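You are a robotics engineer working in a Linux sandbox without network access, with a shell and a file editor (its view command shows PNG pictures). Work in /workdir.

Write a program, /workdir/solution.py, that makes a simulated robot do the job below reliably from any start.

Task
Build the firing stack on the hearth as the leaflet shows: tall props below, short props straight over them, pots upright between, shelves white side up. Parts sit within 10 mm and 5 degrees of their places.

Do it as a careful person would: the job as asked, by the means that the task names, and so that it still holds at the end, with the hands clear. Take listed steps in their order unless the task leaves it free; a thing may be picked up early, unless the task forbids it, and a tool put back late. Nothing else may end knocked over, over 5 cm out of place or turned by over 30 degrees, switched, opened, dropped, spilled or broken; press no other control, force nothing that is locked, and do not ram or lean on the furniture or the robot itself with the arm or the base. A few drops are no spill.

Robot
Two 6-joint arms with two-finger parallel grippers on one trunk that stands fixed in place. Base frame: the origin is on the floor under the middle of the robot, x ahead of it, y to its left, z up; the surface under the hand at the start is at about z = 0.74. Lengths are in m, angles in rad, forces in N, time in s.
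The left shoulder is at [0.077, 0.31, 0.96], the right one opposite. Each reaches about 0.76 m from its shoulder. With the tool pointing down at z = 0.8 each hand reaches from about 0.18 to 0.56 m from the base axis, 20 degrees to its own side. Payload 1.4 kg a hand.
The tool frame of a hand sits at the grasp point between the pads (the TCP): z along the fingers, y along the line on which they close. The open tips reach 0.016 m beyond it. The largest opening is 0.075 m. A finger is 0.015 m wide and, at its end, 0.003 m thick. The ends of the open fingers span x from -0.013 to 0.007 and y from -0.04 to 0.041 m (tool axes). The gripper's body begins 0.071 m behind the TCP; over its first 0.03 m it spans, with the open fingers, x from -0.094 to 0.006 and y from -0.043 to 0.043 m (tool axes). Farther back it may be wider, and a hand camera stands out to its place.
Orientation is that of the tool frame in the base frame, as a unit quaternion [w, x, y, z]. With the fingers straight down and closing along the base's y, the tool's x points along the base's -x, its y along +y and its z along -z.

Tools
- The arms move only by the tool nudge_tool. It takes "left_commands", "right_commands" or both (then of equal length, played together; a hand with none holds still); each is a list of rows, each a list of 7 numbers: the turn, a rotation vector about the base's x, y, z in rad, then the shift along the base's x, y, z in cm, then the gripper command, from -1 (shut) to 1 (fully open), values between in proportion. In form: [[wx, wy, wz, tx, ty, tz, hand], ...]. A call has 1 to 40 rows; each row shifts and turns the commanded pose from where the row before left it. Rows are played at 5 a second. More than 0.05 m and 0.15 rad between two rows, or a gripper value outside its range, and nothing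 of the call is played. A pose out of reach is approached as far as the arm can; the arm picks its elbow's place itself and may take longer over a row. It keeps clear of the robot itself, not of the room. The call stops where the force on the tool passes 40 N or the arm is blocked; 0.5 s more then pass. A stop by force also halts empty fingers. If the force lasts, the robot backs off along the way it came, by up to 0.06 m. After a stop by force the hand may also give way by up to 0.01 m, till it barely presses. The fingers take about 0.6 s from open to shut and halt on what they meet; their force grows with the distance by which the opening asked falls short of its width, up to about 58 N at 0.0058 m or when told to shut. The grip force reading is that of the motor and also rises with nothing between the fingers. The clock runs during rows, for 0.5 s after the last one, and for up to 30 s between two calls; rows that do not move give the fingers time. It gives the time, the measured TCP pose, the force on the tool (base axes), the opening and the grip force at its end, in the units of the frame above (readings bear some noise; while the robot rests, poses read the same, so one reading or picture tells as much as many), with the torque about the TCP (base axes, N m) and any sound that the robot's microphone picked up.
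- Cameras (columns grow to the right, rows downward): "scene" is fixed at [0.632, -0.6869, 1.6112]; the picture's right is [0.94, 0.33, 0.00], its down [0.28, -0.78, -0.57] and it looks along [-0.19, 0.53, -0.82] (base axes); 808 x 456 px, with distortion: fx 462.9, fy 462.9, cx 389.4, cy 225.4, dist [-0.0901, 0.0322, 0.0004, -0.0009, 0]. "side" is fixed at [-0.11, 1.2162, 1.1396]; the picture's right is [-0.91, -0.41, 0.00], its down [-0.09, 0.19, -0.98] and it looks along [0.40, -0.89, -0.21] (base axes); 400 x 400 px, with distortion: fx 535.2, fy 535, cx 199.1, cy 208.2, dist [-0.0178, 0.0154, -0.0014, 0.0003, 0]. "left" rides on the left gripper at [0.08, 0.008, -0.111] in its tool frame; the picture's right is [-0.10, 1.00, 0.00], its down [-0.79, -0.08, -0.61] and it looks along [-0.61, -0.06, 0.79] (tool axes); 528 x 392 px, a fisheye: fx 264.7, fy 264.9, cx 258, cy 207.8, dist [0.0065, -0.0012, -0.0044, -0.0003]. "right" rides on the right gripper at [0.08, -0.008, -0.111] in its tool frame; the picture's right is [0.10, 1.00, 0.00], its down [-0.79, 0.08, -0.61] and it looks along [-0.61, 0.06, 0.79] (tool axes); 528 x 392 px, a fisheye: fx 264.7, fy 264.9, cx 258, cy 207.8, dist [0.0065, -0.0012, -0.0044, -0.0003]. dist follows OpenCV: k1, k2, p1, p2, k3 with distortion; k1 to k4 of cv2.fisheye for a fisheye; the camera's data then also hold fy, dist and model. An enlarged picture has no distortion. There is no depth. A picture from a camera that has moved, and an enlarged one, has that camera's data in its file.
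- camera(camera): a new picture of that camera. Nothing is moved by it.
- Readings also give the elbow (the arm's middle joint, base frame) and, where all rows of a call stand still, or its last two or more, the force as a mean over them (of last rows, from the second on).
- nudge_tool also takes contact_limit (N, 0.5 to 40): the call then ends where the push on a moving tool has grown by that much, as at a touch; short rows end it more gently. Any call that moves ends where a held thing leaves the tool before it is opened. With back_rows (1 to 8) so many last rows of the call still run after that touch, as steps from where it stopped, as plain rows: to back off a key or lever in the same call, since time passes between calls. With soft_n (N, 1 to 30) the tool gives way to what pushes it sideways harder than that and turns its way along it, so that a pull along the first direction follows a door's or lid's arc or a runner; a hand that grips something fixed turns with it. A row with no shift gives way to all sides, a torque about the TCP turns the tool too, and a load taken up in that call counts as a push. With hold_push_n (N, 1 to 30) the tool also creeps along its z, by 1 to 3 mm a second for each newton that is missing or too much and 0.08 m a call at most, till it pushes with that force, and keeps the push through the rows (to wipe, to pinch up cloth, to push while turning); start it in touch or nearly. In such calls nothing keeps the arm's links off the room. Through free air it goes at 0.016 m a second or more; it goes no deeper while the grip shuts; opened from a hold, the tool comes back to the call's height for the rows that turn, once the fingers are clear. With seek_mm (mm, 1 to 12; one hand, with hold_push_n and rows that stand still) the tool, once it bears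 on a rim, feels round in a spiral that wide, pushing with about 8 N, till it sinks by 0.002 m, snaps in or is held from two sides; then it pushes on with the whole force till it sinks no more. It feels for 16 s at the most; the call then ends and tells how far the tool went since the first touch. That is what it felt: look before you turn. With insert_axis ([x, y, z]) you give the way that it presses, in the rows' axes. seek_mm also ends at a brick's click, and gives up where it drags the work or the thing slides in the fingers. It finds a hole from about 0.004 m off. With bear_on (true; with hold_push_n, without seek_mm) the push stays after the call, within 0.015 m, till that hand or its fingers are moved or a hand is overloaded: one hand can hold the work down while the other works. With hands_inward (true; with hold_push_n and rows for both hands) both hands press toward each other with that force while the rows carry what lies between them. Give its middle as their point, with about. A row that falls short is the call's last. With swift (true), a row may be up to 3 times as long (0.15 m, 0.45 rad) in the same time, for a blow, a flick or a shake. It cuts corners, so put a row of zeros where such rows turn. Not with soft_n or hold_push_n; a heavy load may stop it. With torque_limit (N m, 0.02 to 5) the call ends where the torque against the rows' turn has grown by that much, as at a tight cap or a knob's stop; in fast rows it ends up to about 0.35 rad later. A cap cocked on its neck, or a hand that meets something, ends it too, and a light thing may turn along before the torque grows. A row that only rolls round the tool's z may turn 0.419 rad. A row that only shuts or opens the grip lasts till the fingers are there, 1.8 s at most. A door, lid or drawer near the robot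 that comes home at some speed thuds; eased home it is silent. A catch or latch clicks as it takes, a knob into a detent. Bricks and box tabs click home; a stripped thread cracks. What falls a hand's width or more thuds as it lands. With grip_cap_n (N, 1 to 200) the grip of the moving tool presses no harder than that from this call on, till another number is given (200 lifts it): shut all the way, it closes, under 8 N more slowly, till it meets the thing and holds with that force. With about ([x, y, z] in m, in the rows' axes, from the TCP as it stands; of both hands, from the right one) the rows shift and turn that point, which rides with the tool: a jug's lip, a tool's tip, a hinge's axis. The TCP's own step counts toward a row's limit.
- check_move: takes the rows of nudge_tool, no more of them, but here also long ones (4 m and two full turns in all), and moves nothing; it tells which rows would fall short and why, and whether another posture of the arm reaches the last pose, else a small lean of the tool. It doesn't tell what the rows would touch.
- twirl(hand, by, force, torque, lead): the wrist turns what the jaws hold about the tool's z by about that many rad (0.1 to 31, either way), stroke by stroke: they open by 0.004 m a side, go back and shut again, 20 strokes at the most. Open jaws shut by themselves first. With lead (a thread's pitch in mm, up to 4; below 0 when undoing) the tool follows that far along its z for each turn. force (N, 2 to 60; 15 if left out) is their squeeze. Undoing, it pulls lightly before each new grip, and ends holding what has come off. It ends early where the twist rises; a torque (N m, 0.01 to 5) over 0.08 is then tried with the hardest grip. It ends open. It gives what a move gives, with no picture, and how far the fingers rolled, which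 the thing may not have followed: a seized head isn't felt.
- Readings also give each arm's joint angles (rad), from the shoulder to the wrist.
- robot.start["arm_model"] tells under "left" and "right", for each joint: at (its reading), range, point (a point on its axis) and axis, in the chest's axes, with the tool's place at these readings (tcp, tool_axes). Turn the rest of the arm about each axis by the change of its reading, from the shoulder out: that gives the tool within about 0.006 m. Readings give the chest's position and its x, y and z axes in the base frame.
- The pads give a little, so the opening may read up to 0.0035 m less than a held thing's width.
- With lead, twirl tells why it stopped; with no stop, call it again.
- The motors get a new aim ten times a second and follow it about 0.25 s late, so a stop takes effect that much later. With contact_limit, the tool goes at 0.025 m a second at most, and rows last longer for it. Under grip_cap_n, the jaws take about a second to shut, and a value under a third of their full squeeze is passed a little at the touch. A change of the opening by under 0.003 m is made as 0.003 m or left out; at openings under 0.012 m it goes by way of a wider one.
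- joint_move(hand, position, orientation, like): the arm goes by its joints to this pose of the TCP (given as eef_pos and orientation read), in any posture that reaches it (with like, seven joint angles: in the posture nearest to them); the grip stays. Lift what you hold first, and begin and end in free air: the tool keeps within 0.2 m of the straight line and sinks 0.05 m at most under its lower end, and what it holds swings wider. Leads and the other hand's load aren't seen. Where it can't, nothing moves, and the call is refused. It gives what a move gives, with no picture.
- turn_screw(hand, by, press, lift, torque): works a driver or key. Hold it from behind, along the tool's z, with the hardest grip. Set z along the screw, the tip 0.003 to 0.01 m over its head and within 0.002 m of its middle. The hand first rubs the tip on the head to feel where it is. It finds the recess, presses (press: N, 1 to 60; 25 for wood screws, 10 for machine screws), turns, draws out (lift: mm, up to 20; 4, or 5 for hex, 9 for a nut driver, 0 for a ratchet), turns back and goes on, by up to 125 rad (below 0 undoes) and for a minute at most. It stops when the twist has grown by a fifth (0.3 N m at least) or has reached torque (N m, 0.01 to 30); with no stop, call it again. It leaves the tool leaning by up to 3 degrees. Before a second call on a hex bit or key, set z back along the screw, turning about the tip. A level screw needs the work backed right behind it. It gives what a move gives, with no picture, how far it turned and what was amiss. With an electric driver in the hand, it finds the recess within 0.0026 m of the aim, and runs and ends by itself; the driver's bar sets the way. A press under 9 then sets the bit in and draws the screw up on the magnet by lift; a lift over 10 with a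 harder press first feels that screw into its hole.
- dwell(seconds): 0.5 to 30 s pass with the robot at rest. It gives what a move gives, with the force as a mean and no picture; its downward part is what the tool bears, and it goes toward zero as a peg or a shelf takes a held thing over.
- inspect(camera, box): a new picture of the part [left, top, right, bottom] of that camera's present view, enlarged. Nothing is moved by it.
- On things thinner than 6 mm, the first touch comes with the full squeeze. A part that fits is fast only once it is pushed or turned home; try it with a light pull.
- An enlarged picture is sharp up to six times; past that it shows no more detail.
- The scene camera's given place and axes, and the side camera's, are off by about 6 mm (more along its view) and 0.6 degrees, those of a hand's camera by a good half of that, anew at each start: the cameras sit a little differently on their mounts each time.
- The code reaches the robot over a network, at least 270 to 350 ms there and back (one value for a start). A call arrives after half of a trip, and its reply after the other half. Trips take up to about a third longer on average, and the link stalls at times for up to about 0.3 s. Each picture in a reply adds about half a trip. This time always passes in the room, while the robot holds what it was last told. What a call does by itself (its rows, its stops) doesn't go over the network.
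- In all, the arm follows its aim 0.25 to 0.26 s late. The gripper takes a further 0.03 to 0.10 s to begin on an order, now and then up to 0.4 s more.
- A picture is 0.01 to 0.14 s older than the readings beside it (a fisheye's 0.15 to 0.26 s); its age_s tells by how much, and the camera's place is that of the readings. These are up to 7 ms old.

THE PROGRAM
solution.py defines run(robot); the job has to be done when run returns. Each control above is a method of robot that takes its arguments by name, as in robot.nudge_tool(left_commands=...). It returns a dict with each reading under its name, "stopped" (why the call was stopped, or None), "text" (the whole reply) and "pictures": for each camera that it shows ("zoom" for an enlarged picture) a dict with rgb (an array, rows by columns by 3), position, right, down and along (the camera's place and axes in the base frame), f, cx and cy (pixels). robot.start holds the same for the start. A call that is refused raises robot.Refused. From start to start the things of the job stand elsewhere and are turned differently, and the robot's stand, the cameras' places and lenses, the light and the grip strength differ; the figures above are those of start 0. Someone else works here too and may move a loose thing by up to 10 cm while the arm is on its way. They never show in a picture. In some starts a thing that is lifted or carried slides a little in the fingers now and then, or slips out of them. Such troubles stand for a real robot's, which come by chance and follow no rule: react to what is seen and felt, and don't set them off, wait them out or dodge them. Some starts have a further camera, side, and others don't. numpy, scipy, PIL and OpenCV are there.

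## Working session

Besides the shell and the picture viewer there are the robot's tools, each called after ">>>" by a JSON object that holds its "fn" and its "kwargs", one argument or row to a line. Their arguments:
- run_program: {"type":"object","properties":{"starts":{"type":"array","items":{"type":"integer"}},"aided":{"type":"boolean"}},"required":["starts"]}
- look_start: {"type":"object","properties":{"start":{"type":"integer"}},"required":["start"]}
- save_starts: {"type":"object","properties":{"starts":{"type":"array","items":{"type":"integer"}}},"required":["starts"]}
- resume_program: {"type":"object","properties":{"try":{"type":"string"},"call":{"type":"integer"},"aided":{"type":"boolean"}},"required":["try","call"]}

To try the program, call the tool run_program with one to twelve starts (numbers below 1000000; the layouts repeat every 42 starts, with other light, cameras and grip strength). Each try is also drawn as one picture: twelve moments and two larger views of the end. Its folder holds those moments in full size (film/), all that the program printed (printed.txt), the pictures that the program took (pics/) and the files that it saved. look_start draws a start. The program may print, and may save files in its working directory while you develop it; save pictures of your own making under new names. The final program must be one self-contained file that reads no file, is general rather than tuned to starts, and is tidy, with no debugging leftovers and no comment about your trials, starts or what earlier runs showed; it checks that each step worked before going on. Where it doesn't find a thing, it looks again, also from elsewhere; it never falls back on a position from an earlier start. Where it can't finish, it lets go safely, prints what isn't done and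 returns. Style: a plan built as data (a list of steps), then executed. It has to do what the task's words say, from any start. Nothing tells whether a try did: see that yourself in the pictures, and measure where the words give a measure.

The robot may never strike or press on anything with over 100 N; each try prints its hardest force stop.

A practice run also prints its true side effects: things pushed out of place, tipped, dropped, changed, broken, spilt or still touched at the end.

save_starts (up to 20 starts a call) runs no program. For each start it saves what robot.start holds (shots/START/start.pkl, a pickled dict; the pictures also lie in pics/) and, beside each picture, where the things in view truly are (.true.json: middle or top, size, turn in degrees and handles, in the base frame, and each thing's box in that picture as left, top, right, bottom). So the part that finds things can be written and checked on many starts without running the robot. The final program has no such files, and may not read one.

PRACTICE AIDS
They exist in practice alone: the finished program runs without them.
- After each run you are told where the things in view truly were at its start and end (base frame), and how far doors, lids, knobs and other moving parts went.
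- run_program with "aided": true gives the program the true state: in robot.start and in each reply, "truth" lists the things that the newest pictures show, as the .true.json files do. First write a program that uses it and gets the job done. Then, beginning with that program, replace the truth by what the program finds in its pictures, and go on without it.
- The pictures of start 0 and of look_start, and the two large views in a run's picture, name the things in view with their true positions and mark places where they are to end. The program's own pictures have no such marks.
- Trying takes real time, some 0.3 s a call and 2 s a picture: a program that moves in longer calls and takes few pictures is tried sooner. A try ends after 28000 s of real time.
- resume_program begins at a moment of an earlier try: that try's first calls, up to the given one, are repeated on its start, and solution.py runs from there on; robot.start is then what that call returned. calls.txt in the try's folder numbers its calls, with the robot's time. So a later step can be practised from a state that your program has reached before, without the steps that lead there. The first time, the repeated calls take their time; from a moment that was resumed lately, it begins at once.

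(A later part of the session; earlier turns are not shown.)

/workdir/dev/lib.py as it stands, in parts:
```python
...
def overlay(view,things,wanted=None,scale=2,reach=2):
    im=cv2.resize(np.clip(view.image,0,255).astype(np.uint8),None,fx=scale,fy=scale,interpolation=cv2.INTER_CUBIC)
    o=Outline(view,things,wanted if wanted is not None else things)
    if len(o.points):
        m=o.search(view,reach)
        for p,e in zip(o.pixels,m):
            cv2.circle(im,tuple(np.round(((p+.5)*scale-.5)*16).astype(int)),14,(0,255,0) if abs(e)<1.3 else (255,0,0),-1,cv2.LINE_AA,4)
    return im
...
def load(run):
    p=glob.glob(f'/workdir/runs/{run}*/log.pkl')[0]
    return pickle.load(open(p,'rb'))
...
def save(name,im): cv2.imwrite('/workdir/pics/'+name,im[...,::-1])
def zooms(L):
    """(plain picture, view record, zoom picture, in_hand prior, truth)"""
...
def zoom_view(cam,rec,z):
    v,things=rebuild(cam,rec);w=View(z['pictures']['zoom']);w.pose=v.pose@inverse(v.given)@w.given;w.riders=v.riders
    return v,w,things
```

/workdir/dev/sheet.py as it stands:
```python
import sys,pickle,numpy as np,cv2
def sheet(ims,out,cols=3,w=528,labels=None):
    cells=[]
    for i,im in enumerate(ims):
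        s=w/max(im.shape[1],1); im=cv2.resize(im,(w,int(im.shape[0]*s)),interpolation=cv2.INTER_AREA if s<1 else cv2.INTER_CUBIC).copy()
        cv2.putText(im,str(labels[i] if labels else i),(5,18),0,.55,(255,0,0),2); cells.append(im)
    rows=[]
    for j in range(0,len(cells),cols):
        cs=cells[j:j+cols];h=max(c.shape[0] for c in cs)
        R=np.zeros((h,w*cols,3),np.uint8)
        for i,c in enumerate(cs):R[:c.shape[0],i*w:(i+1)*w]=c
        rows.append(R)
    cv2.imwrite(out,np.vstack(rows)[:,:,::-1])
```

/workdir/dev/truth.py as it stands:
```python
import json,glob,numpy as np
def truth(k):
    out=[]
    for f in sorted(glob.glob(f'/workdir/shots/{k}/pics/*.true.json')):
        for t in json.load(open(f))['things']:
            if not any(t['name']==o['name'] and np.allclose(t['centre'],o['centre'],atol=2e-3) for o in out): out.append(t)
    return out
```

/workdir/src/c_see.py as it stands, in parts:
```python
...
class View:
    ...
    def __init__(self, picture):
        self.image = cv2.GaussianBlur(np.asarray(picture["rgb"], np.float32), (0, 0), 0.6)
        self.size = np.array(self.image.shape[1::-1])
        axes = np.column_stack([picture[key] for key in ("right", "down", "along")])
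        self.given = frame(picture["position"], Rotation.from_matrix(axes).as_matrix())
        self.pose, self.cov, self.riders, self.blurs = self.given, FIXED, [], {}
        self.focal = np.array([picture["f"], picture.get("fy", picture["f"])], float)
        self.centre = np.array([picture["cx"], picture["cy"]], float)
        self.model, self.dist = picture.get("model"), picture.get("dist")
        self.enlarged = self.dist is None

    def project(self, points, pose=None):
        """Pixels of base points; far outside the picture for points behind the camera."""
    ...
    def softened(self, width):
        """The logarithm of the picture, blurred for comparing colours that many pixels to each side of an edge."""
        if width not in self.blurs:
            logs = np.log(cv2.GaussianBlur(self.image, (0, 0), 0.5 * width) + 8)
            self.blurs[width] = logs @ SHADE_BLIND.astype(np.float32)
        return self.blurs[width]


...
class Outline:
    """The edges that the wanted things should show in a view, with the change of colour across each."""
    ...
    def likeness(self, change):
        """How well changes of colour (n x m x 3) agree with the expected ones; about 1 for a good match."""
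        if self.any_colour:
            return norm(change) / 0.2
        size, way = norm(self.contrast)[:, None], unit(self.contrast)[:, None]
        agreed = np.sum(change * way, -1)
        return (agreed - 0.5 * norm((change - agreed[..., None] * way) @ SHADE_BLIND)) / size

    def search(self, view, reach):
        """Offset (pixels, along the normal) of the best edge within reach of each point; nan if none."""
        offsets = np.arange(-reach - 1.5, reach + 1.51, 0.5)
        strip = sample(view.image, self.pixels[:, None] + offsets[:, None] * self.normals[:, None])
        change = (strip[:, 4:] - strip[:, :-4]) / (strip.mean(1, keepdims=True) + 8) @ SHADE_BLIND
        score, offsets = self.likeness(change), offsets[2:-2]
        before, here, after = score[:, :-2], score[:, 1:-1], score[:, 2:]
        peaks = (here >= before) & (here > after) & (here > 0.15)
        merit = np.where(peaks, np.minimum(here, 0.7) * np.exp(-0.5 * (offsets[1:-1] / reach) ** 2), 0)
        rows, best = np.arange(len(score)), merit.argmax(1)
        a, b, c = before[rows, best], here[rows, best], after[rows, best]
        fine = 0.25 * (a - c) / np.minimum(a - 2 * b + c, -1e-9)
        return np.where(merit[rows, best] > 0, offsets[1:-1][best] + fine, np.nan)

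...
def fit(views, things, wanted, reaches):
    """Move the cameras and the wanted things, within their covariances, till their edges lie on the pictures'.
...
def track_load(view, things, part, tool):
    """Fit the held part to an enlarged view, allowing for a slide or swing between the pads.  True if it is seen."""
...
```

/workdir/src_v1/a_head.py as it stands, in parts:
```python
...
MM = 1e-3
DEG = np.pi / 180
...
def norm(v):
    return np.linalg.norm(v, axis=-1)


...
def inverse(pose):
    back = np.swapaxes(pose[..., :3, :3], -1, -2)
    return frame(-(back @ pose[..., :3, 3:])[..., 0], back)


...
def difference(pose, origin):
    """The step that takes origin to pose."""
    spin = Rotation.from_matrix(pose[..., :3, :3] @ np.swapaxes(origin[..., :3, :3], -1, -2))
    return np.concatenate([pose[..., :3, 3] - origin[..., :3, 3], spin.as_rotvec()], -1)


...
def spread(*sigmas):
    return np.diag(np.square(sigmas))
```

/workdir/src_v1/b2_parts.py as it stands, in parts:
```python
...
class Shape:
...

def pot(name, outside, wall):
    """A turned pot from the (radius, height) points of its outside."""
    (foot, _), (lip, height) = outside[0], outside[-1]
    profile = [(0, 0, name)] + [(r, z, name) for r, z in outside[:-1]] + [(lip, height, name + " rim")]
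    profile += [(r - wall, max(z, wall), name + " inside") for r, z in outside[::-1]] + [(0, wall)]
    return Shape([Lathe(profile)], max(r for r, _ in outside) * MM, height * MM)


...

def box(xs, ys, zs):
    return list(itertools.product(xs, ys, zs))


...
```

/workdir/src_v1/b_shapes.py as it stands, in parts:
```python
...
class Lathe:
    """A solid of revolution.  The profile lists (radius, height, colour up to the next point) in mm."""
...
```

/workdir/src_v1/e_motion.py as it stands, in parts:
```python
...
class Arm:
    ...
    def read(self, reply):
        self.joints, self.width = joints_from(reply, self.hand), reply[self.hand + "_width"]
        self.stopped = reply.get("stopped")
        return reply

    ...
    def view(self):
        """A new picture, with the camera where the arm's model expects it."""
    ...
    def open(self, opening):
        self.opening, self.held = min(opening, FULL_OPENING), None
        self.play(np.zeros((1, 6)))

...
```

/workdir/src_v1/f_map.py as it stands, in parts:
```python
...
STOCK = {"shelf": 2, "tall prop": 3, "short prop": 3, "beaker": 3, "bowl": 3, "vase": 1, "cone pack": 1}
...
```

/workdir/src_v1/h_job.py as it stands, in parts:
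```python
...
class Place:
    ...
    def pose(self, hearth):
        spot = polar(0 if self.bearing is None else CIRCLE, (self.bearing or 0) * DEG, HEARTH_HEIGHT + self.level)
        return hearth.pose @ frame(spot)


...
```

View /workdir/pics/ov.png

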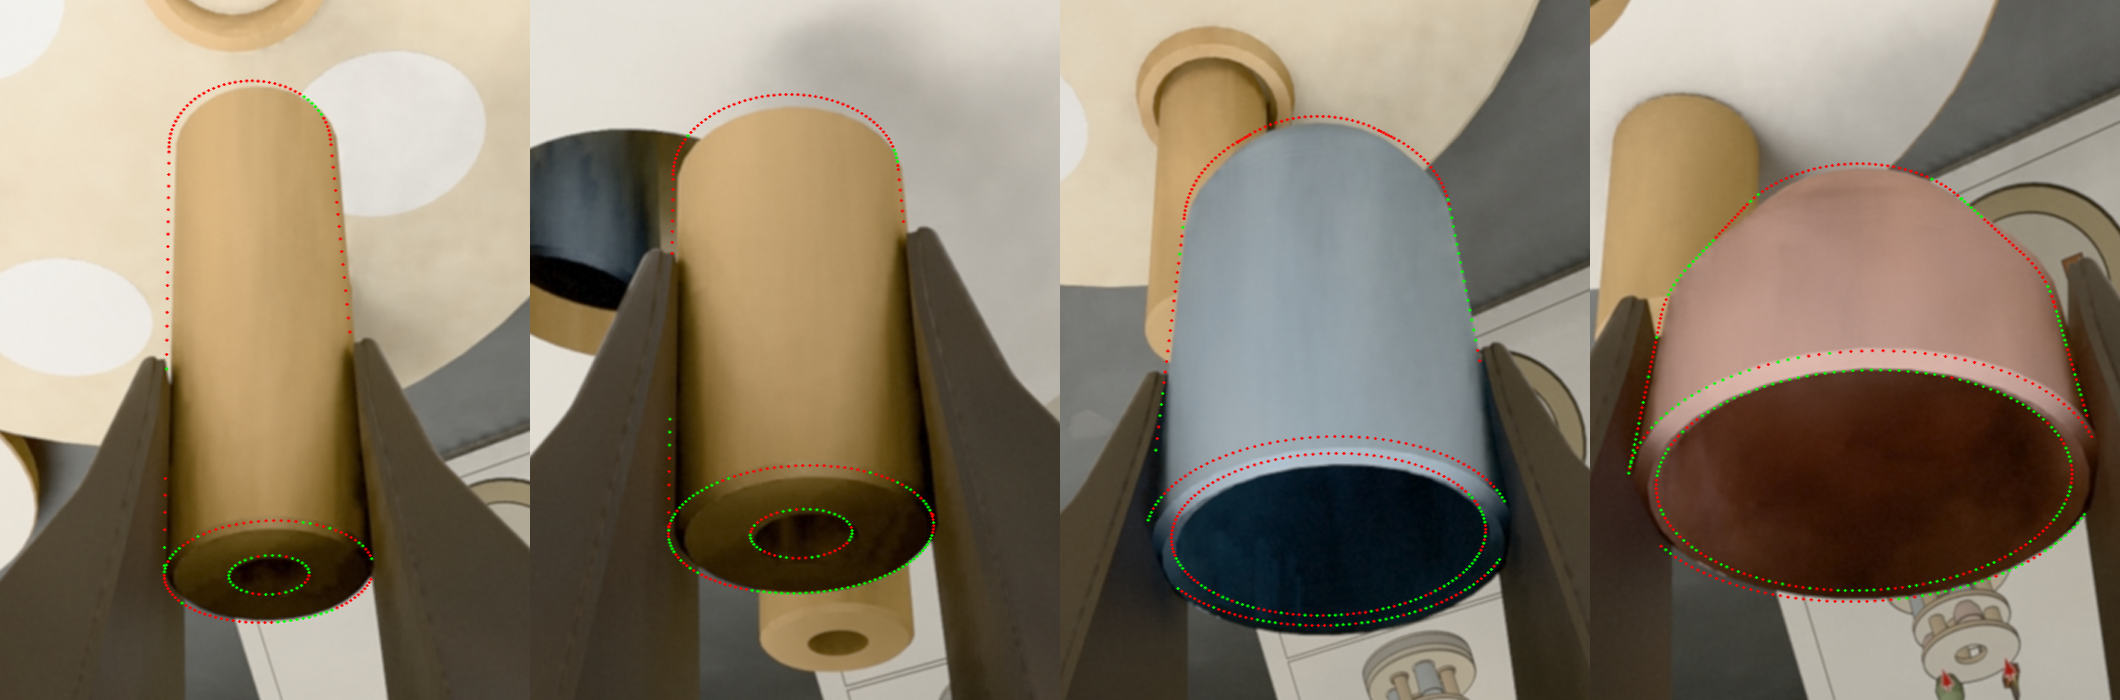

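```bash
cd /workdir; python3 - <<'E'
p='/workdir/src/b2_parts.py';s=open(p).read()
a=s.index("def pot(");b=s.index("def box(")
s=s[:a]+'''def pot(name, outside, wall, bevel=0.9):
    """A turned pot from the (radius, height) points of its outside."""
    lip, height = outside[-1]
    profile = [(r, z, name) for r, z in [(0, 0), *outside[:-1], (lip, height - bevel)]]
    profile += [(lip - bevel, height, name + " rim"), (lip - wall + bevel, height, name + " rim")]
    profile += [(r - wall, np.clip(z, wall, height - bevel), name + " inside") for r, z in outside[::-1]] + [(0, wall)]
    return Shape([Lathe(profile)], max(r for r, _ in outside) * MM, height * MM)


def tube(radius, bore, height, side, top, inside, bevel=1.0):
    profile = [(bore, 0, side), (radius - bevel, 0, side), (radius, bevel, side), (radius, height - bevel, side),
               (radius - bevel, height, top), (bore, height, inside), (bore, 0)]
    return Shape([Lathe(profile)], radius * MM, height * MM)


'''+s[b:]
open(p,'w').write(s)
E
cd dev; cat > t25.py <<'E'
from lib import *
np.set_printoptions(precision=2)
V={k:[] for k in STOCK}
for run in ('013_start0','013_start4','013_start6','013_start3'):
    s,L=load(run)
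    for i,(cam,rec,z,ih) in enumerate(zooms(L)):
        if i%3==2: continue
        v,w,things=zoom_view(cam,rec,z);w.riders[1].pose=w.riders[0].pose@ih;w.image=w.image.astype(np.float32)
        V[w.riders[1].kind].append((w,things))
    del s,L
M={'tall prop':(lambda p:tube(p[0],p[1],75,"prop","prop top","prop bore",p[2]),[12.45,4.8,1.]),
'short prop':(lambda p:tube(p[0],p[1],45,"prop","prop top","prop bore",p[2]),[12.45,4.8,1.]),
'shelf':(lambda p:tube(p[0],p[1],10,"shelf edge","shelf","shelf edge",p[2]),[81.7,27,.6]),
'beaker':(lambda p:pot('beaker',[(p[0],0),(p[1],p[2]),(p[3],60)],p[4],p[5]),[16.7,20,5.2,22.5,3.1,.9]),
'bowl':(lambda p:pot('bowl',[(p[0],0),(p[1],p[2]),(p[3],32)],p[4],p[5]),[15,21.8,12.2,24,2.8,.9]),
'vase':(lambda p:pot('vase',[(p[0],0),(p[1],p[2]),(p[3],p[4]),(p[5],p[6]),(p[7],62)],3.1),[16.3,23.2,16.7,22,33.6,12.3,51.6,13])}
for kind in sys.argv[1:]:
    mk,p=M[kind];p=np.array(p,float);W=V[kind][:14]
    def score(p,rep=False):
        tot=0;S=mk(p);ds=[]
        for w,things in W:
            t=w.riders[1];t.shape=S;p0=t.pose;t.cov=spread(*[.8*MM]*3,*[.6*DEG]*3)
            fit([w],things,[t],[9,5,3]);o=Outline(w,things,[t],5);m=o.search(w,3)
            d=difference(inverse(w.riders[0].pose)@t.pose,inverse(w.riders[0].pose)@p0);ds.append(d)
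            tot+=np.mean(np.minimum(np.nan_to_num(m,nan=2)**2,2))+.02*np.sum((d[:3]/MM)**2);t.pose=p0
        if rep: print(kind,p,tot/len(W),np.mean(ds,0)*np.r_[[1e3]*3,[57]*3],np.std(ds,0)*np.r_[[1e3]*3,[57]*3],flush=True)
        return tot
    best=score(p,True)
    for st in (.4,.2):
        for k in range(len(p)):
            for sg in (1,-1):
                n=0
                while True:
                    q=p.copy();q[k]+=sg*st;sc=score(q)
                    if sc<best: p,best=q,sc;n+=1
                    else: break
                if n: break
        score(p,True)
E
(python3 t25.py 'tall prop' 'short prop' shelf vase > /tmp/a.txt & python3 t25.py beaker bowl > /tmp/b.txt; wait); cat /tmp/a.txt /tmp/b.txt
```

```text
tall prop [12.45  4.8   1.  ] 0.4275228373307116 [ 0.39  0.3  -0.33 -0.08 -0.12  0.04] [1.05 0.49 0.58 0.28 0.93 0.11]
tall prop [12.45  4.8   1.  ] 0.4275228373307113 [ 0.39  0.3  -0.33 -0.08 -0.12  0.04] [1.05 0.49 0.58 0.28 0.93 0.11]
tall prop [12.45  5.    1.  ] 0.41512783580443813 [ 0.39  0.3  -0.33 -0.07 -0.11  0.03] [1.06 0.49 0.58 0.27 0.94 0.11]
short prop [12.45  4.8   1.  ] 0.37578620881118824 [ 0.26  0.41 -0.8  -0.09  0.11  0.05] [0.46 0.18 0.47 0.12 0.13 0.07]
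short prop [12.45  4.8   1.  ] 0.3757862088111875 [ 0.26  0.41 -0.8  -0.09  0.11  0.05] [0.46 0.18 0.47 0.12 0.13 0.07]
short prop [12.45  5.    1.  ] 0.3442866260210518 [ 0.25  0.41 -0.79 -0.1   0.15  0.05] [0.46 0.17 0.46 0.12 0.13 0.07]
shelf [81.7 27.   0.6] 0.2288616048380261 [-0.71  0.14 -0.23  0.08 -0.07 -0.04] [0.7  0.3  0.46 0.15 0.49 0.08]
shelf [81.7 26.6  0.6] 0.20350524088561991 [-0.73  0.15 -0.23  0.07 -0.13 -0.04] [0.7  0.34 0.46 0.16 0.48 0.08]
shelf [81.5 26.6  0.8] 0.19935754447031823 [-0.46  0.12 -0.6   0.07 -0.21 -0.04] [0.7  0.26 0.47 0.18 0.49 0.09]
vase [16.3 23.2 16.7 22.  33.6 12.3 51.6 13. ] 1.0330719704429252 [-1.23  0.43  0.86  0.05  0.06 -0.03] [0.46 0.11 0.51 0.09 0.43 0.06]
vase [15.9 22.4 16.7 22.8 33.2 11.9 52.4 13. ] 0.6579912224127175 [-0.58  0.44  0.43  0.    0.21 -0.03] [0.5  0.09 0.44 0.12 0.14 0.07]
vase [15.7 22.4 16.7 22.8 32.6 11.9 52.4 13. ] 0.6452897934261312 [-0.26  0.41  0.06  0.01  0.24 -0.03] [0.5  0.09 0.44 0.11 0.26 0.06]
beaker [16.7 20.   5.2 22.5  3.1  0.9] 0.9471415778188276 [-0.56  0.38 -0.73 -0.07 -0.75  0.03] [0.49 0.31 0.89 0.29 0.76 0.14]
beaker [17.5 20.   5.6 22.5  2.7  0.5] 0.7662853719678759 [-0.93  0.45 -0.31 -0.11 -0.95  0.07] [0.61 0.35 0.82 0.31 0.4  0.13]
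beaker [17.3 20.   5.8 22.3  2.9 -0.1] 0.4671996053235102 [-0.67  0.41 -0.26  0.01 -0.53  0.04] [0.59 0.34 0.73 0.28 0.3  0.15]
bowl [15.  21.8 12.2 24.   2.8  0.9] 1.165957902276759 [-0.41  0.01 -0.12  0.05  0.05 -0.01] [0.68 0.23 0.78 0.36 0.71 0.14]
bowl [13.8 22.2 12.6 24.8  4.8  0.9] 0.866568862945954 [-0.31  0.25 -0.23 -0.02 -0.28  0.02] [1.07 0.35 0.74 0.25 0.65 0.13]
bowl [14.  22.2 12.6 24.8  4.8  0.9] 0.8627585604622531 [-0.48  0.16 -0.05  0.04 -0.35 -0.01] [1.04 0.38 0.86 0.3  0.64 0.15]
```

```bash
cd /workdir/dev; python3 - <<'E'
from lib import *
ims=[]
for run,idx in (('012_start1',(34,47)),('012_start5',(10,31))):
    s,L=load(run);Z=zooms(L)
    for i in idx:
        cam,rec,z,ih=Z[i];v,w,things=zoom_view(cam,rec,z);t=w.riders[1]
        track_load(w,things,t,w.riders[0].pose)
        w.image=np.asarray(z['pictures']['zoom']['rgb'],np.float32);w.image=255*(w.image/255)**.6
        im=overlay(w,things,w.riders[1:],scale=1.6,reach=4);ims.append(im[70:770,50:790])
save('ov.png',np.vstack([np.hstack(ims[:2]),np.hstack(ims[2:])]))
E
```

```text
(no output)
```

View /workdir/pics/ov.png

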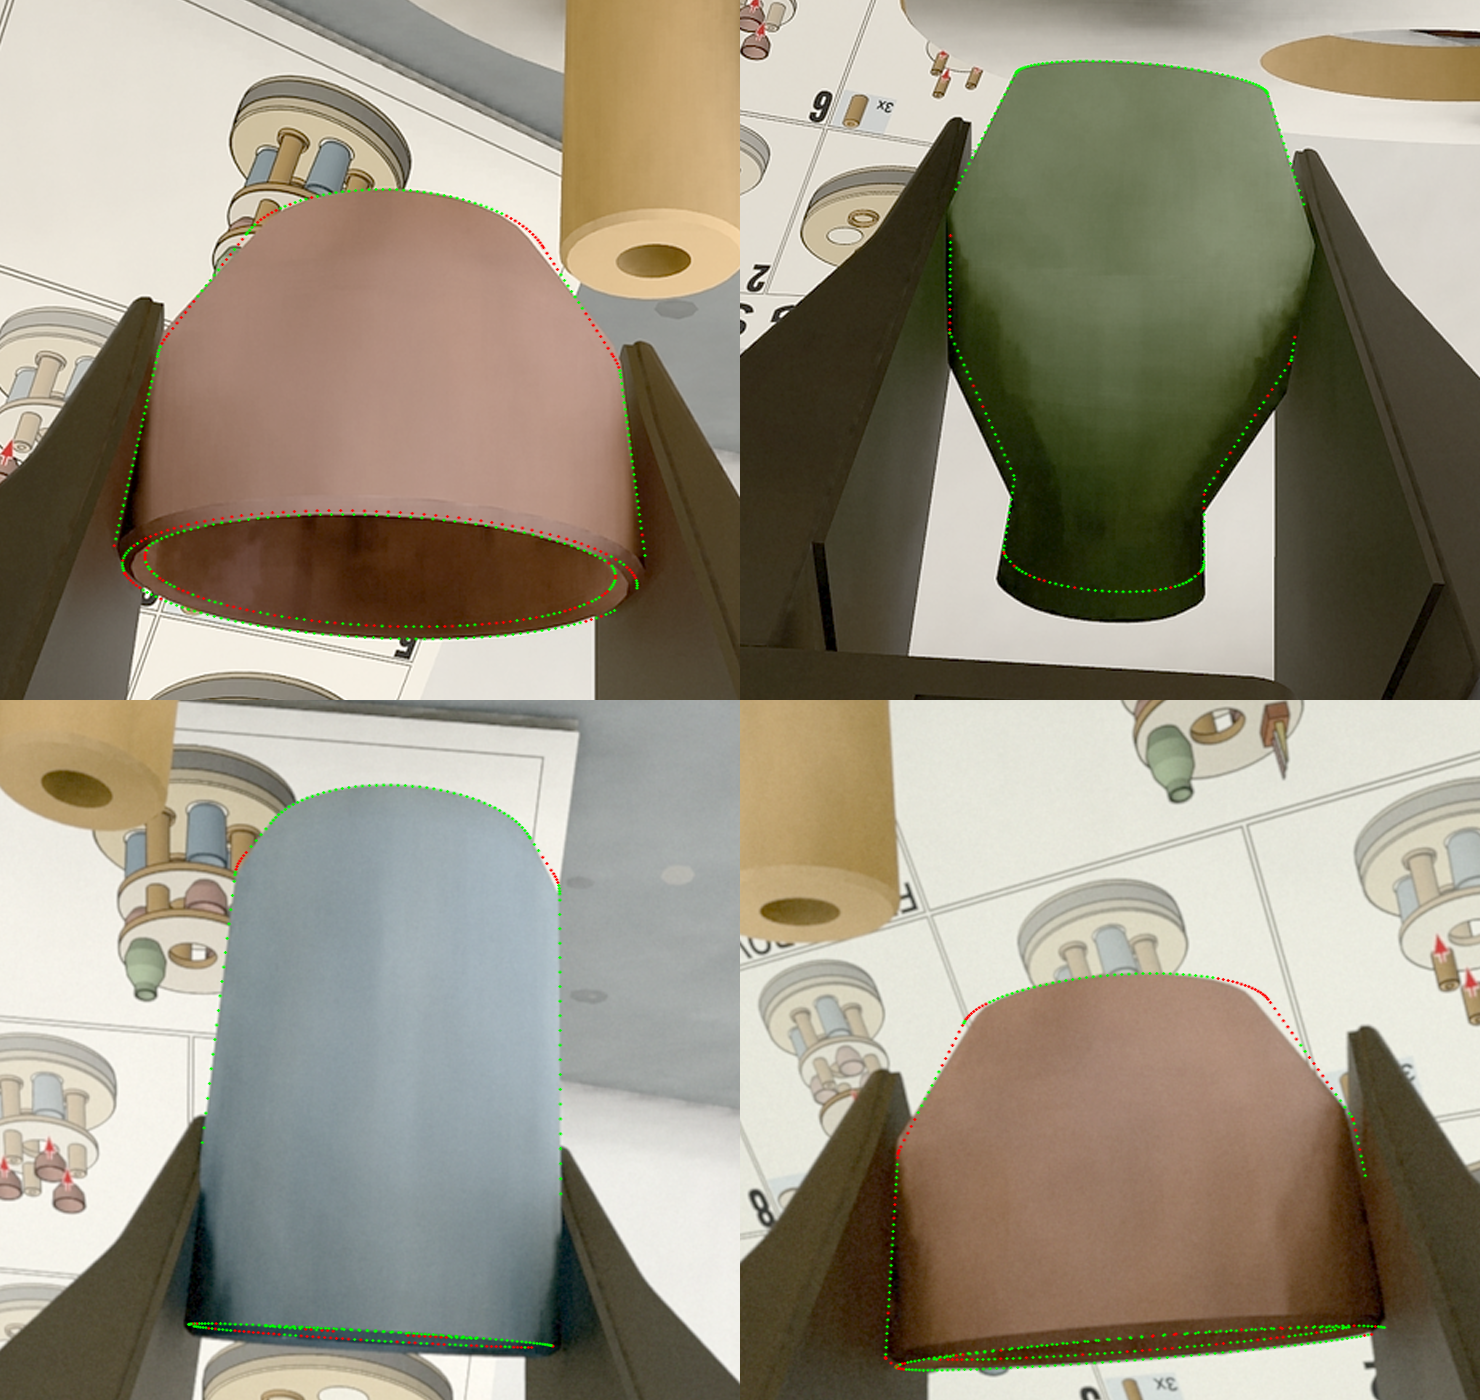

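```bash
cd /workdir; python3 - <<'E'
p='/workdir/src/b2_parts.py';s=open(p).read()
a=s.index("def pot(");b=s.index("def tube(")
s=s[:a]+'''def pot(name, outside, wall, bevel=1.5):
    """A turned pot from the (radius, height) points of its outside; its rim is a ridge."""
    lip, height = outside[-1]
    profile = [(r, z, name) for r, z in [(0, 0), *outside[:-1]]]
    profile += [(lip, height - bevel, name + " rim"), (lip - wall / 2, height, name + " rim")]
    profile += [(r - wall, np.clip(z, wall, height - bevel), name + " inside") for r, z in outside[::-1]] + [(0, wall)]
    return Shape([Lathe(profile)], max(r for r, _ in outside) * MM, height * MM)


'''+s[b:]
open(p,'w').write(s)
p='/workdir/src/c_see.py';s=open(p).read()
s=s.replace("            return norm(change) / 0.2\n","            return norm(change) / 0.16 - 0.15\n")
s=s.replace("(strip.mean(1, keepdims=True) + 8)","(strip.mean(1, keepdims=True) + view.murk)")
s=s.replace("0.5 * width) + 8)","0.5 * width) + self.murk)")
s=s.replace("        self.enlarged = self.dist is None\n","        self.enlarged = self.dist is None\n        self.murk = 25 if self.enlarged else 8      # brightness below which changes count for less\n")
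open(p,'w').write(s)
p='/workdir/dev/t25.py';s=open(p).read()
s=s.replace("[16.7,20,5.2,22.5,3.1,.9]","[16.7,20,5.8,22.5,3,1.5]").replace("[15,21.8,12.2,24,2.8,.9]","[13.8,22,12.4,24.2,3,1.5]").replace("[16.3,23.2,16.7,22,33.6,12.3,51.6,13]","[15.8,22.6,16.7,22.6,33,12,52,13]").replace("(p[7],62)],3.1)","(p[7],62)],3)").replace("for st in (.4,.2)","for st in (.4,.2,.2)")
open(p,'w').write(s)
E
cd dev; (python3 t25.py vase shelf > /tmp/a.txt & python3 t25.py beaker bowl > /tmp/b.txt; wait); cat /tmp/a.txt /tmp/b.txt
```

```text
vase [15.8 22.6 16.7 22.6 33.  12.  52.  13. ] 0.9120677171596218 [-0.46  0.41  0.17  0.    0.06 -0.02] [0.54 0.08 0.48 0.1  0.46 0.07]
vase [16.2 22.6 17.1 22.6 33.  12.  52.4 13. ] 0.9013180325222188 [-0.96  0.45  0.51 -0.01 -0.21 -0.02] [0.57 0.07 0.48 0.11 0.24 0.07]
vase [15.8 22.6 17.1 22.8 32.8 12.  52.4 12.8] 0.8470133820520503 [-0.45  0.42  0.22 -0.    0.01 -0.02] [0.57 0.08 0.53 0.11 0.29 0.07]
vase [15.8 22.6 17.1 22.8 32.6 12.  52.2 12.8] 0.8315992451131198 [-0.42  0.41  0.09 -0.   -0.1  -0.02] [0.57 0.08 0.52 0.11 0.34 0.07]
shelf [81.7 27.   0.6] 0.24838875217234943 [-0.71  0.14 -0.22  0.08 -0.06 -0.04] [0.7  0.3  0.46 0.15 0.48 0.08]
shelf [81.7 26.6  0.6] 0.22379469657203946 [-0.72  0.15 -0.22  0.07 -0.12 -0.04] [0.7  0.34 0.46 0.15 0.47 0.08]
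shelf [81.5 26.6  0.6] 0.22055402598424217 [-0.54  0.14 -0.47  0.07 -0.13 -0.04] [0.7  0.28 0.46 0.16 0.47 0.08]
shelf [81.5 26.6  0.6] 0.2205540259842422 [-0.54  0.14 -0.47  0.07 -0.13 -0.04] [0.7  0.28 0.46 0.16 0.47 0.08]
beaker [16.7 20.   5.8 22.5  3.   1.5] 1.0138635099166218 [-0.23  0.32 -1.47 -0.07 -0.01  0.06] [0.5  0.26 0.84 0.32 1.03 0.15]
beaker [17.5 20.   5.8 22.1  3.   0.7] 0.5860210515738026 [-0.46  0.4  -1.36 -0.01 -0.42  0.06] [0.59 0.33 0.91 0.27 0.45 0.16]
beaker [17.1 19.8  5.6 22.3  3.2  0.7] 0.49180510350435336 [-0.1   0.4  -1.72  0.02 -0.22  0.05] [0.62 0.3  0.81 0.28 0.17 0.17]
beaker [17.1 19.8  5.6 22.3  3.2  0.7] 0.491805103504355 [-0.1   0.4  -1.72  0.02 -0.22  0.05] [0.62 0.3  0.81 0.28 0.17 0.17]
bowl [13.8 22.  12.4 24.2  3.   1.5] 1.358044404358863 [ 0.17  0.29 -1.22 -0.19  0.03  0.1 ] [1.48 0.37 1.48 0.34 1.24 0.17]
bowl [14.6 22.4 12.4 23.8  3.   1.1] 1.1402770495695618 [-0.33  0.12 -0.61  0.02  0.08  0.01] [0.62 0.42 0.74 0.25 0.46 0.13]
bowl [14.4 22.6 12.4 23.8  3.   1.1] 1.129403408427982 [-0.33  0.11 -0.69  0.04  0.02  0.01] [0.76 0.46 0.89 0.27 0.68 0.14]
bowl [14.6 22.6 12.4 23.8  3.   1.1] 1.1224043630189944 [-0.36  0.13 -0.55  0.01  0.09  0.02] [0.66 0.41 0.74 0.23 0.51 0.13]
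```

```bash
cd /workdir; ls; wc -l src/*.py; cat dev/build.sh; ls runs | tail -20
```

```text
__pycache__
dev
pics
runs
shots
solution.py
src
src_v1
start0
   88 src/a_head.py
   84 src/b2_parts.py
   95 src/b_shapes.py
  258 src/c_see.py
   74 src/d_arm.py
  142 src/e_motion.py
  185 src/f_map.py
  225 src/g_plan.py
  281 src/h_job.py
 1432 total
#!/bin/bash
# usage: build.sh [extra files...]  -> solution.py
cd /workdir
cat $(python3 -c "
import glob,os
print(' '.join(sorted(glob.glob('src/*.py'),key=lambda f:os.path.basename(f).replace('_',' '))))") "$@" > solution.py
python3 -m py_compile solution.py && wc -l solution.py
003_start0
004_start0
005_start0
006_start0
007_start0
008_start0
008_start10
008_start9
009_start0
010_start0
011_start0
012_start1
012_start2
012_start5
013_start0
013_start3
013_start4
013_start6
013_start7
013_start8
```

```bash
cd /workdir; cat src/a_head.py src/b_shapes.py src/b2_parts.py
```

```text
"""Build the kiln firing stack on the hearth, as the leaflet shows it.

The program keeps a map of the bench, fitted to the edges in its pictures.  Every picture of a hand
camera also tells where that hand truly is, which corrects the arm's model.  Grasps and paths are
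searched against the map, and each part is steered onto its place by sight.
Lengths are in metres, angles in radians, and poses are 4 x 4 matrices in the base frame.
"""
import itertools
from dataclasses import dataclass

import cv2
import numpy as np
from scipy.spatial import ConvexHull
from scipy.spatial.transform import Rotation

MM = 1e-3
DEG = np.pi / 180
TABLE = 0.74
UP = np.array([0.0, 0.0, 1.0])
HANDS = ("left", "right")


# ---------------------------------------------------------------------------------------- geometry

def norm(v):
    return np.linalg.norm(v, axis=-1)


def unit(v):
    return v / np.maximum(norm(v), 1e-12)[..., None]


def wrap(angle):
    return (angle + np.pi) % (2 * np.pi) - np.pi


def turn(vector):
    return Rotation.from_rotvec(vector).as_matrix()


def frame(position=(0, 0, 0), rotation=np.eye(3)):
    """One pose or a stack of poses."""
    position, rotation = np.asarray(position, float), np.asarray(rotation, float)
    pose = np.zeros(np.broadcast_shapes(position.shape[:-1], rotation.shape[:-2]) + (4, 4))
    pose[..., :3, :3], pose[..., :3, 3], pose[..., 3, 3] = rotation, position, 1
    return pose


def upright(position, yaw=0.0):
    return frame(position, turn(np.multiply.outer(yaw, UP)))


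def inverse(pose):
    back = np.swapaxes(pose[..., :3, :3], -1, -2)
    return frame(-(back @ pose[..., :3, 3:])[..., 0], back)


def carry(pose, points):
    """Points (n x 3) given in a frame, or in each of a stack of frames, as base points."""
    return np.asarray(points) @ np.swapaxes(pose[..., :3, :3], -1, -2) + pose[..., None, :3, 3]


def nudged(pose, step):
    """The pose shifted by step[:3] and turned about its own origin by step[3:], in base axes."""
    step = np.asarray(step, float)
    return frame(pose[..., :3, 3] + step[..., :3], turn(step[..., 3:]) @ pose[..., :3, :3])


def difference(pose, origin):
    """The step that takes origin to pose."""
    spin = Rotation.from_matrix(pose[..., :3, :3] @ np.swapaxes(origin[..., :3, :3], -1, -2))
    return np.concatenate([pose[..., :3, 3] - origin[..., :3, 3], spin.as_rotvec()], -1)


def shifted(pose, shift):
    return frame(pose[..., :3, 3] + shift, pose[..., :3, :3])


def yaw_of(pose):
    return np.arctan2(pose[..., 1, 0], pose[..., 0, 0])


def tilt_of(pose):
    return np.arccos(np.clip(pose[..., 2, 2], -1, 1))


def spread(*sigmas):
    return np.diag(np.square(sigmas))


# ------------------------------------------------------------------------------------------ shapes

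COLOURS = {
    "table": (125, 125, 121), "hand": (42, 38, 35), "paper": (205, 198, 182),
    "prop": (185, 140, 82), "prop top": (230, 192, 145), "prop bore": (120, 80, 42),
    "beaker": (102, 124, 142), "beaker rim": (172, 198, 218), "beaker inside": (78, 98, 116),
    "bowl": (142, 102, 90), "bowl rim": (218, 168, 153), "bowl inside": (168, 122, 110),
    "vase": (116, 136, 100), "vase rim": (145, 165, 125), "vase inside": (50, 60, 36),
    "shelf": (230, 223, 212), "shelf edge": (145, 104, 54),
    "hearth": (230, 211, 178), "hearth edge": (152, 136, 106), "band": (74, 69, 60),
    "ring": (185, 140, 82), "ring top": (220, 172, 115), "spot": (231, 225, 218),
    "pat": (118, 66, 38), "pat top": (172, 104, 68),
    "yellow cone": (160, 142, 66), "white cone": (172, 166, 154), "pink cone": (172, 128, 132),
}
COLOUR_INDEX = {name: i for i, name in enumerate(COLOURS)}
LOG_COLOURS = np.log(np.array(list(COLOURS.values()), float))


class Lathe:
    """A solid of revolution.  The profile lists (radius, height, colour up to the next point) in mm."""

    def __init__(self, profile, at=(0, 0, 0)):
        self.at = np.array(at, float)
        self.r, self.z = np.array([p[:2] for p in profile], float).T * MM
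        self.colours = np.array([COLOUR_INDEX[p[2]] for p in profile[:-1]])

    def hit(self, origin, rays):
        """Distance and colour of the first surface along each ray."""
        o = origin - self.at
        r0, z0, rise, run = self.r[:-1], self.z[:-1], np.diff(self.z), np.diff(self.r)
        dx, dy, dz = rays.T[:, :, None]
        flat = rise == 0
        slope = run / np.where(flat, 1, rise)
        a, b = r0 + slope * (o[2] - z0), slope * dz
        qa, qb, qc = dx * dx + dy * dy - b * b, o[0] * dx + o[1] * dy - a * b, o[:2] @ o[:2] - a * a
        with np.errstate(invalid="ignore", divide="ignore"):
            root = np.sqrt(qb * qb - qa * qc)
            t = np.where(flat, (z0 - o[2]) / dz, np.stack([-qb - root, -qb + root]) / qa)
            part = np.where(flat, (np.hypot(o[0] + t * dx, o[1] + t * dy) - r0) / run, (o[2] + t * dz - z0) / rise)
            t = np.where((t > 0) & (part >= 0) & (part <= 1), t, np.inf).min(0)
        return t.min(1), self.colours[t.argmin(1)]

    def edges(self, eye, spacing):
        """Points and tangents of the circles and of the outline as seen from the eye."""
        eye = eye - self.at
        points, tangents = [], []
        for r, z in zip(self.r, self.z):
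            if r > 0:
                a = np.linspace(0, 2 * np.pi, int(np.clip(2 * np.pi * r / spacing, 12, 160)), endpoint=False)
                points.append(np.c_[r * np.cos(a), r * np.sin(a), 0 * a + z])
                tangents.append(np.c_[-np.sin(a), np.cos(a), 0 * a])
        for r, z, run, rise in zip(self.r, self.z, np.diff(self.r), np.diff(self.z)):
            cosine = (r + run / rise * (eye[2] - z)) / (norm(eye[:2]) + 1e-9) if rise > 0 else 1
            if abs(cosine) < 1:
                count = int(np.clip(rise / spacing, 1, 30))
                part = (np.arange(count) + 0.5) / count
                for a in np.arctan2(eye[1], eye[0]) + np.array([-1, 1]) * np.arccos(cosine):
                    line = np.array([run * np.cos(a), run * np.sin(a), rise])
                    points.append([r * np.cos(a), r * np.sin(a), z] + np.outer(part, line))
                    tangents.append(np.tile(unit(line), (count, 1)))
        return np.vstack(points) + self.at, np.vstack(tangents)


class Block:
    """A convex solid, given by its corners in mm."""

    def __init__(self, corners, colour, top=None):
        self.corners = np.array(corners, float) * MM
        hull = ConvexHull(self.corners)
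        self.normals, self.offsets = hull.equations[:, :3], hull.equations[:, 3]
        self.colours = np.where(self.normals[:, 2] > 0.9, COLOUR_INDEX[top or colour], COLOUR_INDEX[colour])
        self.lines = [self.corners[np.delete(hull.simplices[i], k)]
                      for i, others in enumerate(hull.neighbors) for k, j in enumerate(others)
                      if i < j and self.normals[i] @ self.normals[j] < 0.9999]

    def hit(self, origin, rays):
        rate = rays @ self.normals.T
        t = -(self.normals @ origin + self.offsets) / np.where(rate == 0, 1e-12, rate)
        entries = np.where(rate < 0, t, -np.inf)
        enter, leave = entries.max(1), np.where(rate >= 0, t, np.inf).min(1)
        return np.where((enter < leave) & (enter > 0), enter, np.inf), self.colours[entries.argmax(1)]

    def edges(self, eye, spacing):
        points, tangents = [], []
        for a, b in self.lines:
            count = int(np.clip(norm(b - a) / spacing, 1, 30))
            points.append(a + np.outer((np.arange(count) + 0.5) / count, b - a))
            tangents.append(np.tile(unit(b - a), (count, 1)))
        return np.vstack(points), np.vstack(tangents)


def polar(radius, angle, height=0.0):
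    return np.array([radius * np.cos(angle), radius * np.sin(angle), height])


@dataclass
class Shape:
    parts: list
    radius: float
    height: float

    @property
    def bound(self):
        return np.hypot(self.radius, self.height / 2) + MM


def pot(name, outside, wall, bevel=1.5):
    """A turned pot from the (radius, height) points of its outside; its rim is a ridge."""
    lip, height = outside[-1]
    profile = [(r, z, name) for r, z in [(0, 0), *outside[:-1]]]
    profile += [(lip, height - bevel, name + " rim"), (lip - wall / 2, height, name + " rim")]
    profile += [(r - wall, np.clip(z, wall, height - bevel), name + " inside") for r, z in outside[::-1]] + [(0, wall)]
    return Shape([Lathe(profile)], max(r for r, _ in outside) * MM, height * MM)


def tube(radius, bore, height, side, top, inside, bevel=1.0):
    profile = [(bore, 0, side), (radius - bevel, 0, side), (radius, bevel, side), (radius, height - bevel, side),
               (radius - bevel, height, top), (bore, height, inside), (bore, 0)]
    return Shape([Lathe(profile)], radius * MM, height * MM)


def box(xs, ys, zs):
    return list(itertools.product(xs, ys, zs))


# Sections of a finger in the tool frame (mm): z, least x, thickness, set-back of the inner face.
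FINGER = np.array([(16.6, -3.4, 2.5, 0), (10, -10.4, 3.8, 0), (-8, -25.6, 6.7, 0.3), (-24, -40, 13, 1.4),
                   (-42, -56, 20.6, 1.8), (-58, -94, 24, 1.8)])
FINGER_EDGE = 7.0
FULL_OPENING = 75.2 * MM


def hand_shape(opening, whole=True):
    """The two fingers and, if whole, a rough body behind them."""
    inner = opening / 2 / MM
    blocks = [Block([(x, side * (inner + y), z) for z, least, thick, back in pair for x, y in
                     ((least, back), (least, back + thick / 2), (FINGER_EDGE, back), (FINGER_EDGE, thick))], "hand")
              for side in (-1, 1) for pair in zip(FINGER, FINGER[1:])]
    return Shape(blocks + [Block(box((-96, 8), (-62, 62), (-92, -56)), "hand")] * whole, 0.16, 0.0)


HEARTH_HEIGHT = 40 * MM
CIRCLE = 54 * MM                        # rings, white spots and all that stands over them lie on this circle


def hearth_shape():
    """The x axis points to the ring at the back."""
    slab = Lathe([(108, 0, "hearth edge"), (108, 6, "band"), (108, 26, "hearth edge"), (108, 37, "hearth"),
                  (106, 40, "hearth"), (0, 40)])
    ring = [(19, 0, "ring"), (18, 5, "ring top"), (15, 5, "ring"), (13.3, 0)]
    rings = [Lathe(ring, polar(CIRCLE, a * DEG, HEARTH_HEIGHT)) for a in (0, 120, 240)]
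    spots = [Lathe([(22, 0.2, "spot"), (0, 0.2)], polar(CIRCLE, a * DEG, HEARTH_HEIGHT)) for a in (60, 180, 300)]
    return Shape([slab] + rings + spots, 108 * MM, 45 * MM)


def cone_pack_shape():
    """The x axis runs along the clay pat, from the yellow cone to the pink one."""
    pat = Block([(x * (22 - a), y * (10 - b), z) for x in (-1, 1) for y in (-1, 1)
                 for a, b in ((0.3, 2), (2, 0.3)) for z in (0.5, 11.8)], "pat", "pat top")
    cones = [Block([polar(r, a * DEG, z) + (x + lean, 0, 0) for r, z, lean in ((5.3, 11, 0), (1.1, 49.8, 5))
                    for a in (0, 120, 240)], colour)
             for x, colour in ((-13, "yellow cone"), (0, "white cone"), (13, "pink cone"))]
    return Shape([pat] + cones, 24 * MM, 50 * MM)


SHAPES = {
    "hearth": hearth_shape(),
    "tall prop": tube(12.45, 4.8, 75, "prop", "prop top", "prop bore"),
    "short prop": tube(12.45, 4.8, 45, "prop", "prop top", "prop bore"),
    "shelf": tube(81.7, 27, 10, "shelf edge", "shelf", "shelf edge"),
    "beaker": pot("beaker", [(16.7, 0), (20, 5.2), (22.5, 60)], 3.1),
    "bowl": pot("bowl", [(15, 0), (21.8, 12.2), (24, 32)], 2.8),
    "vase": pot("vase", [(16.3, 0), (23.2, 16.7), (22, 33.6), (12.3, 51.6), (13, 62)], 3.1),
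    "cone pack": cone_pack_shape(),
    "leaflet": Shape([Block([(x, y, z) for y in (-220, 220) for x, z in ((0, 0), (154, 246), (157, 244), (3, 0))],
                            "paper")], 0.27, 0.246),
}
```

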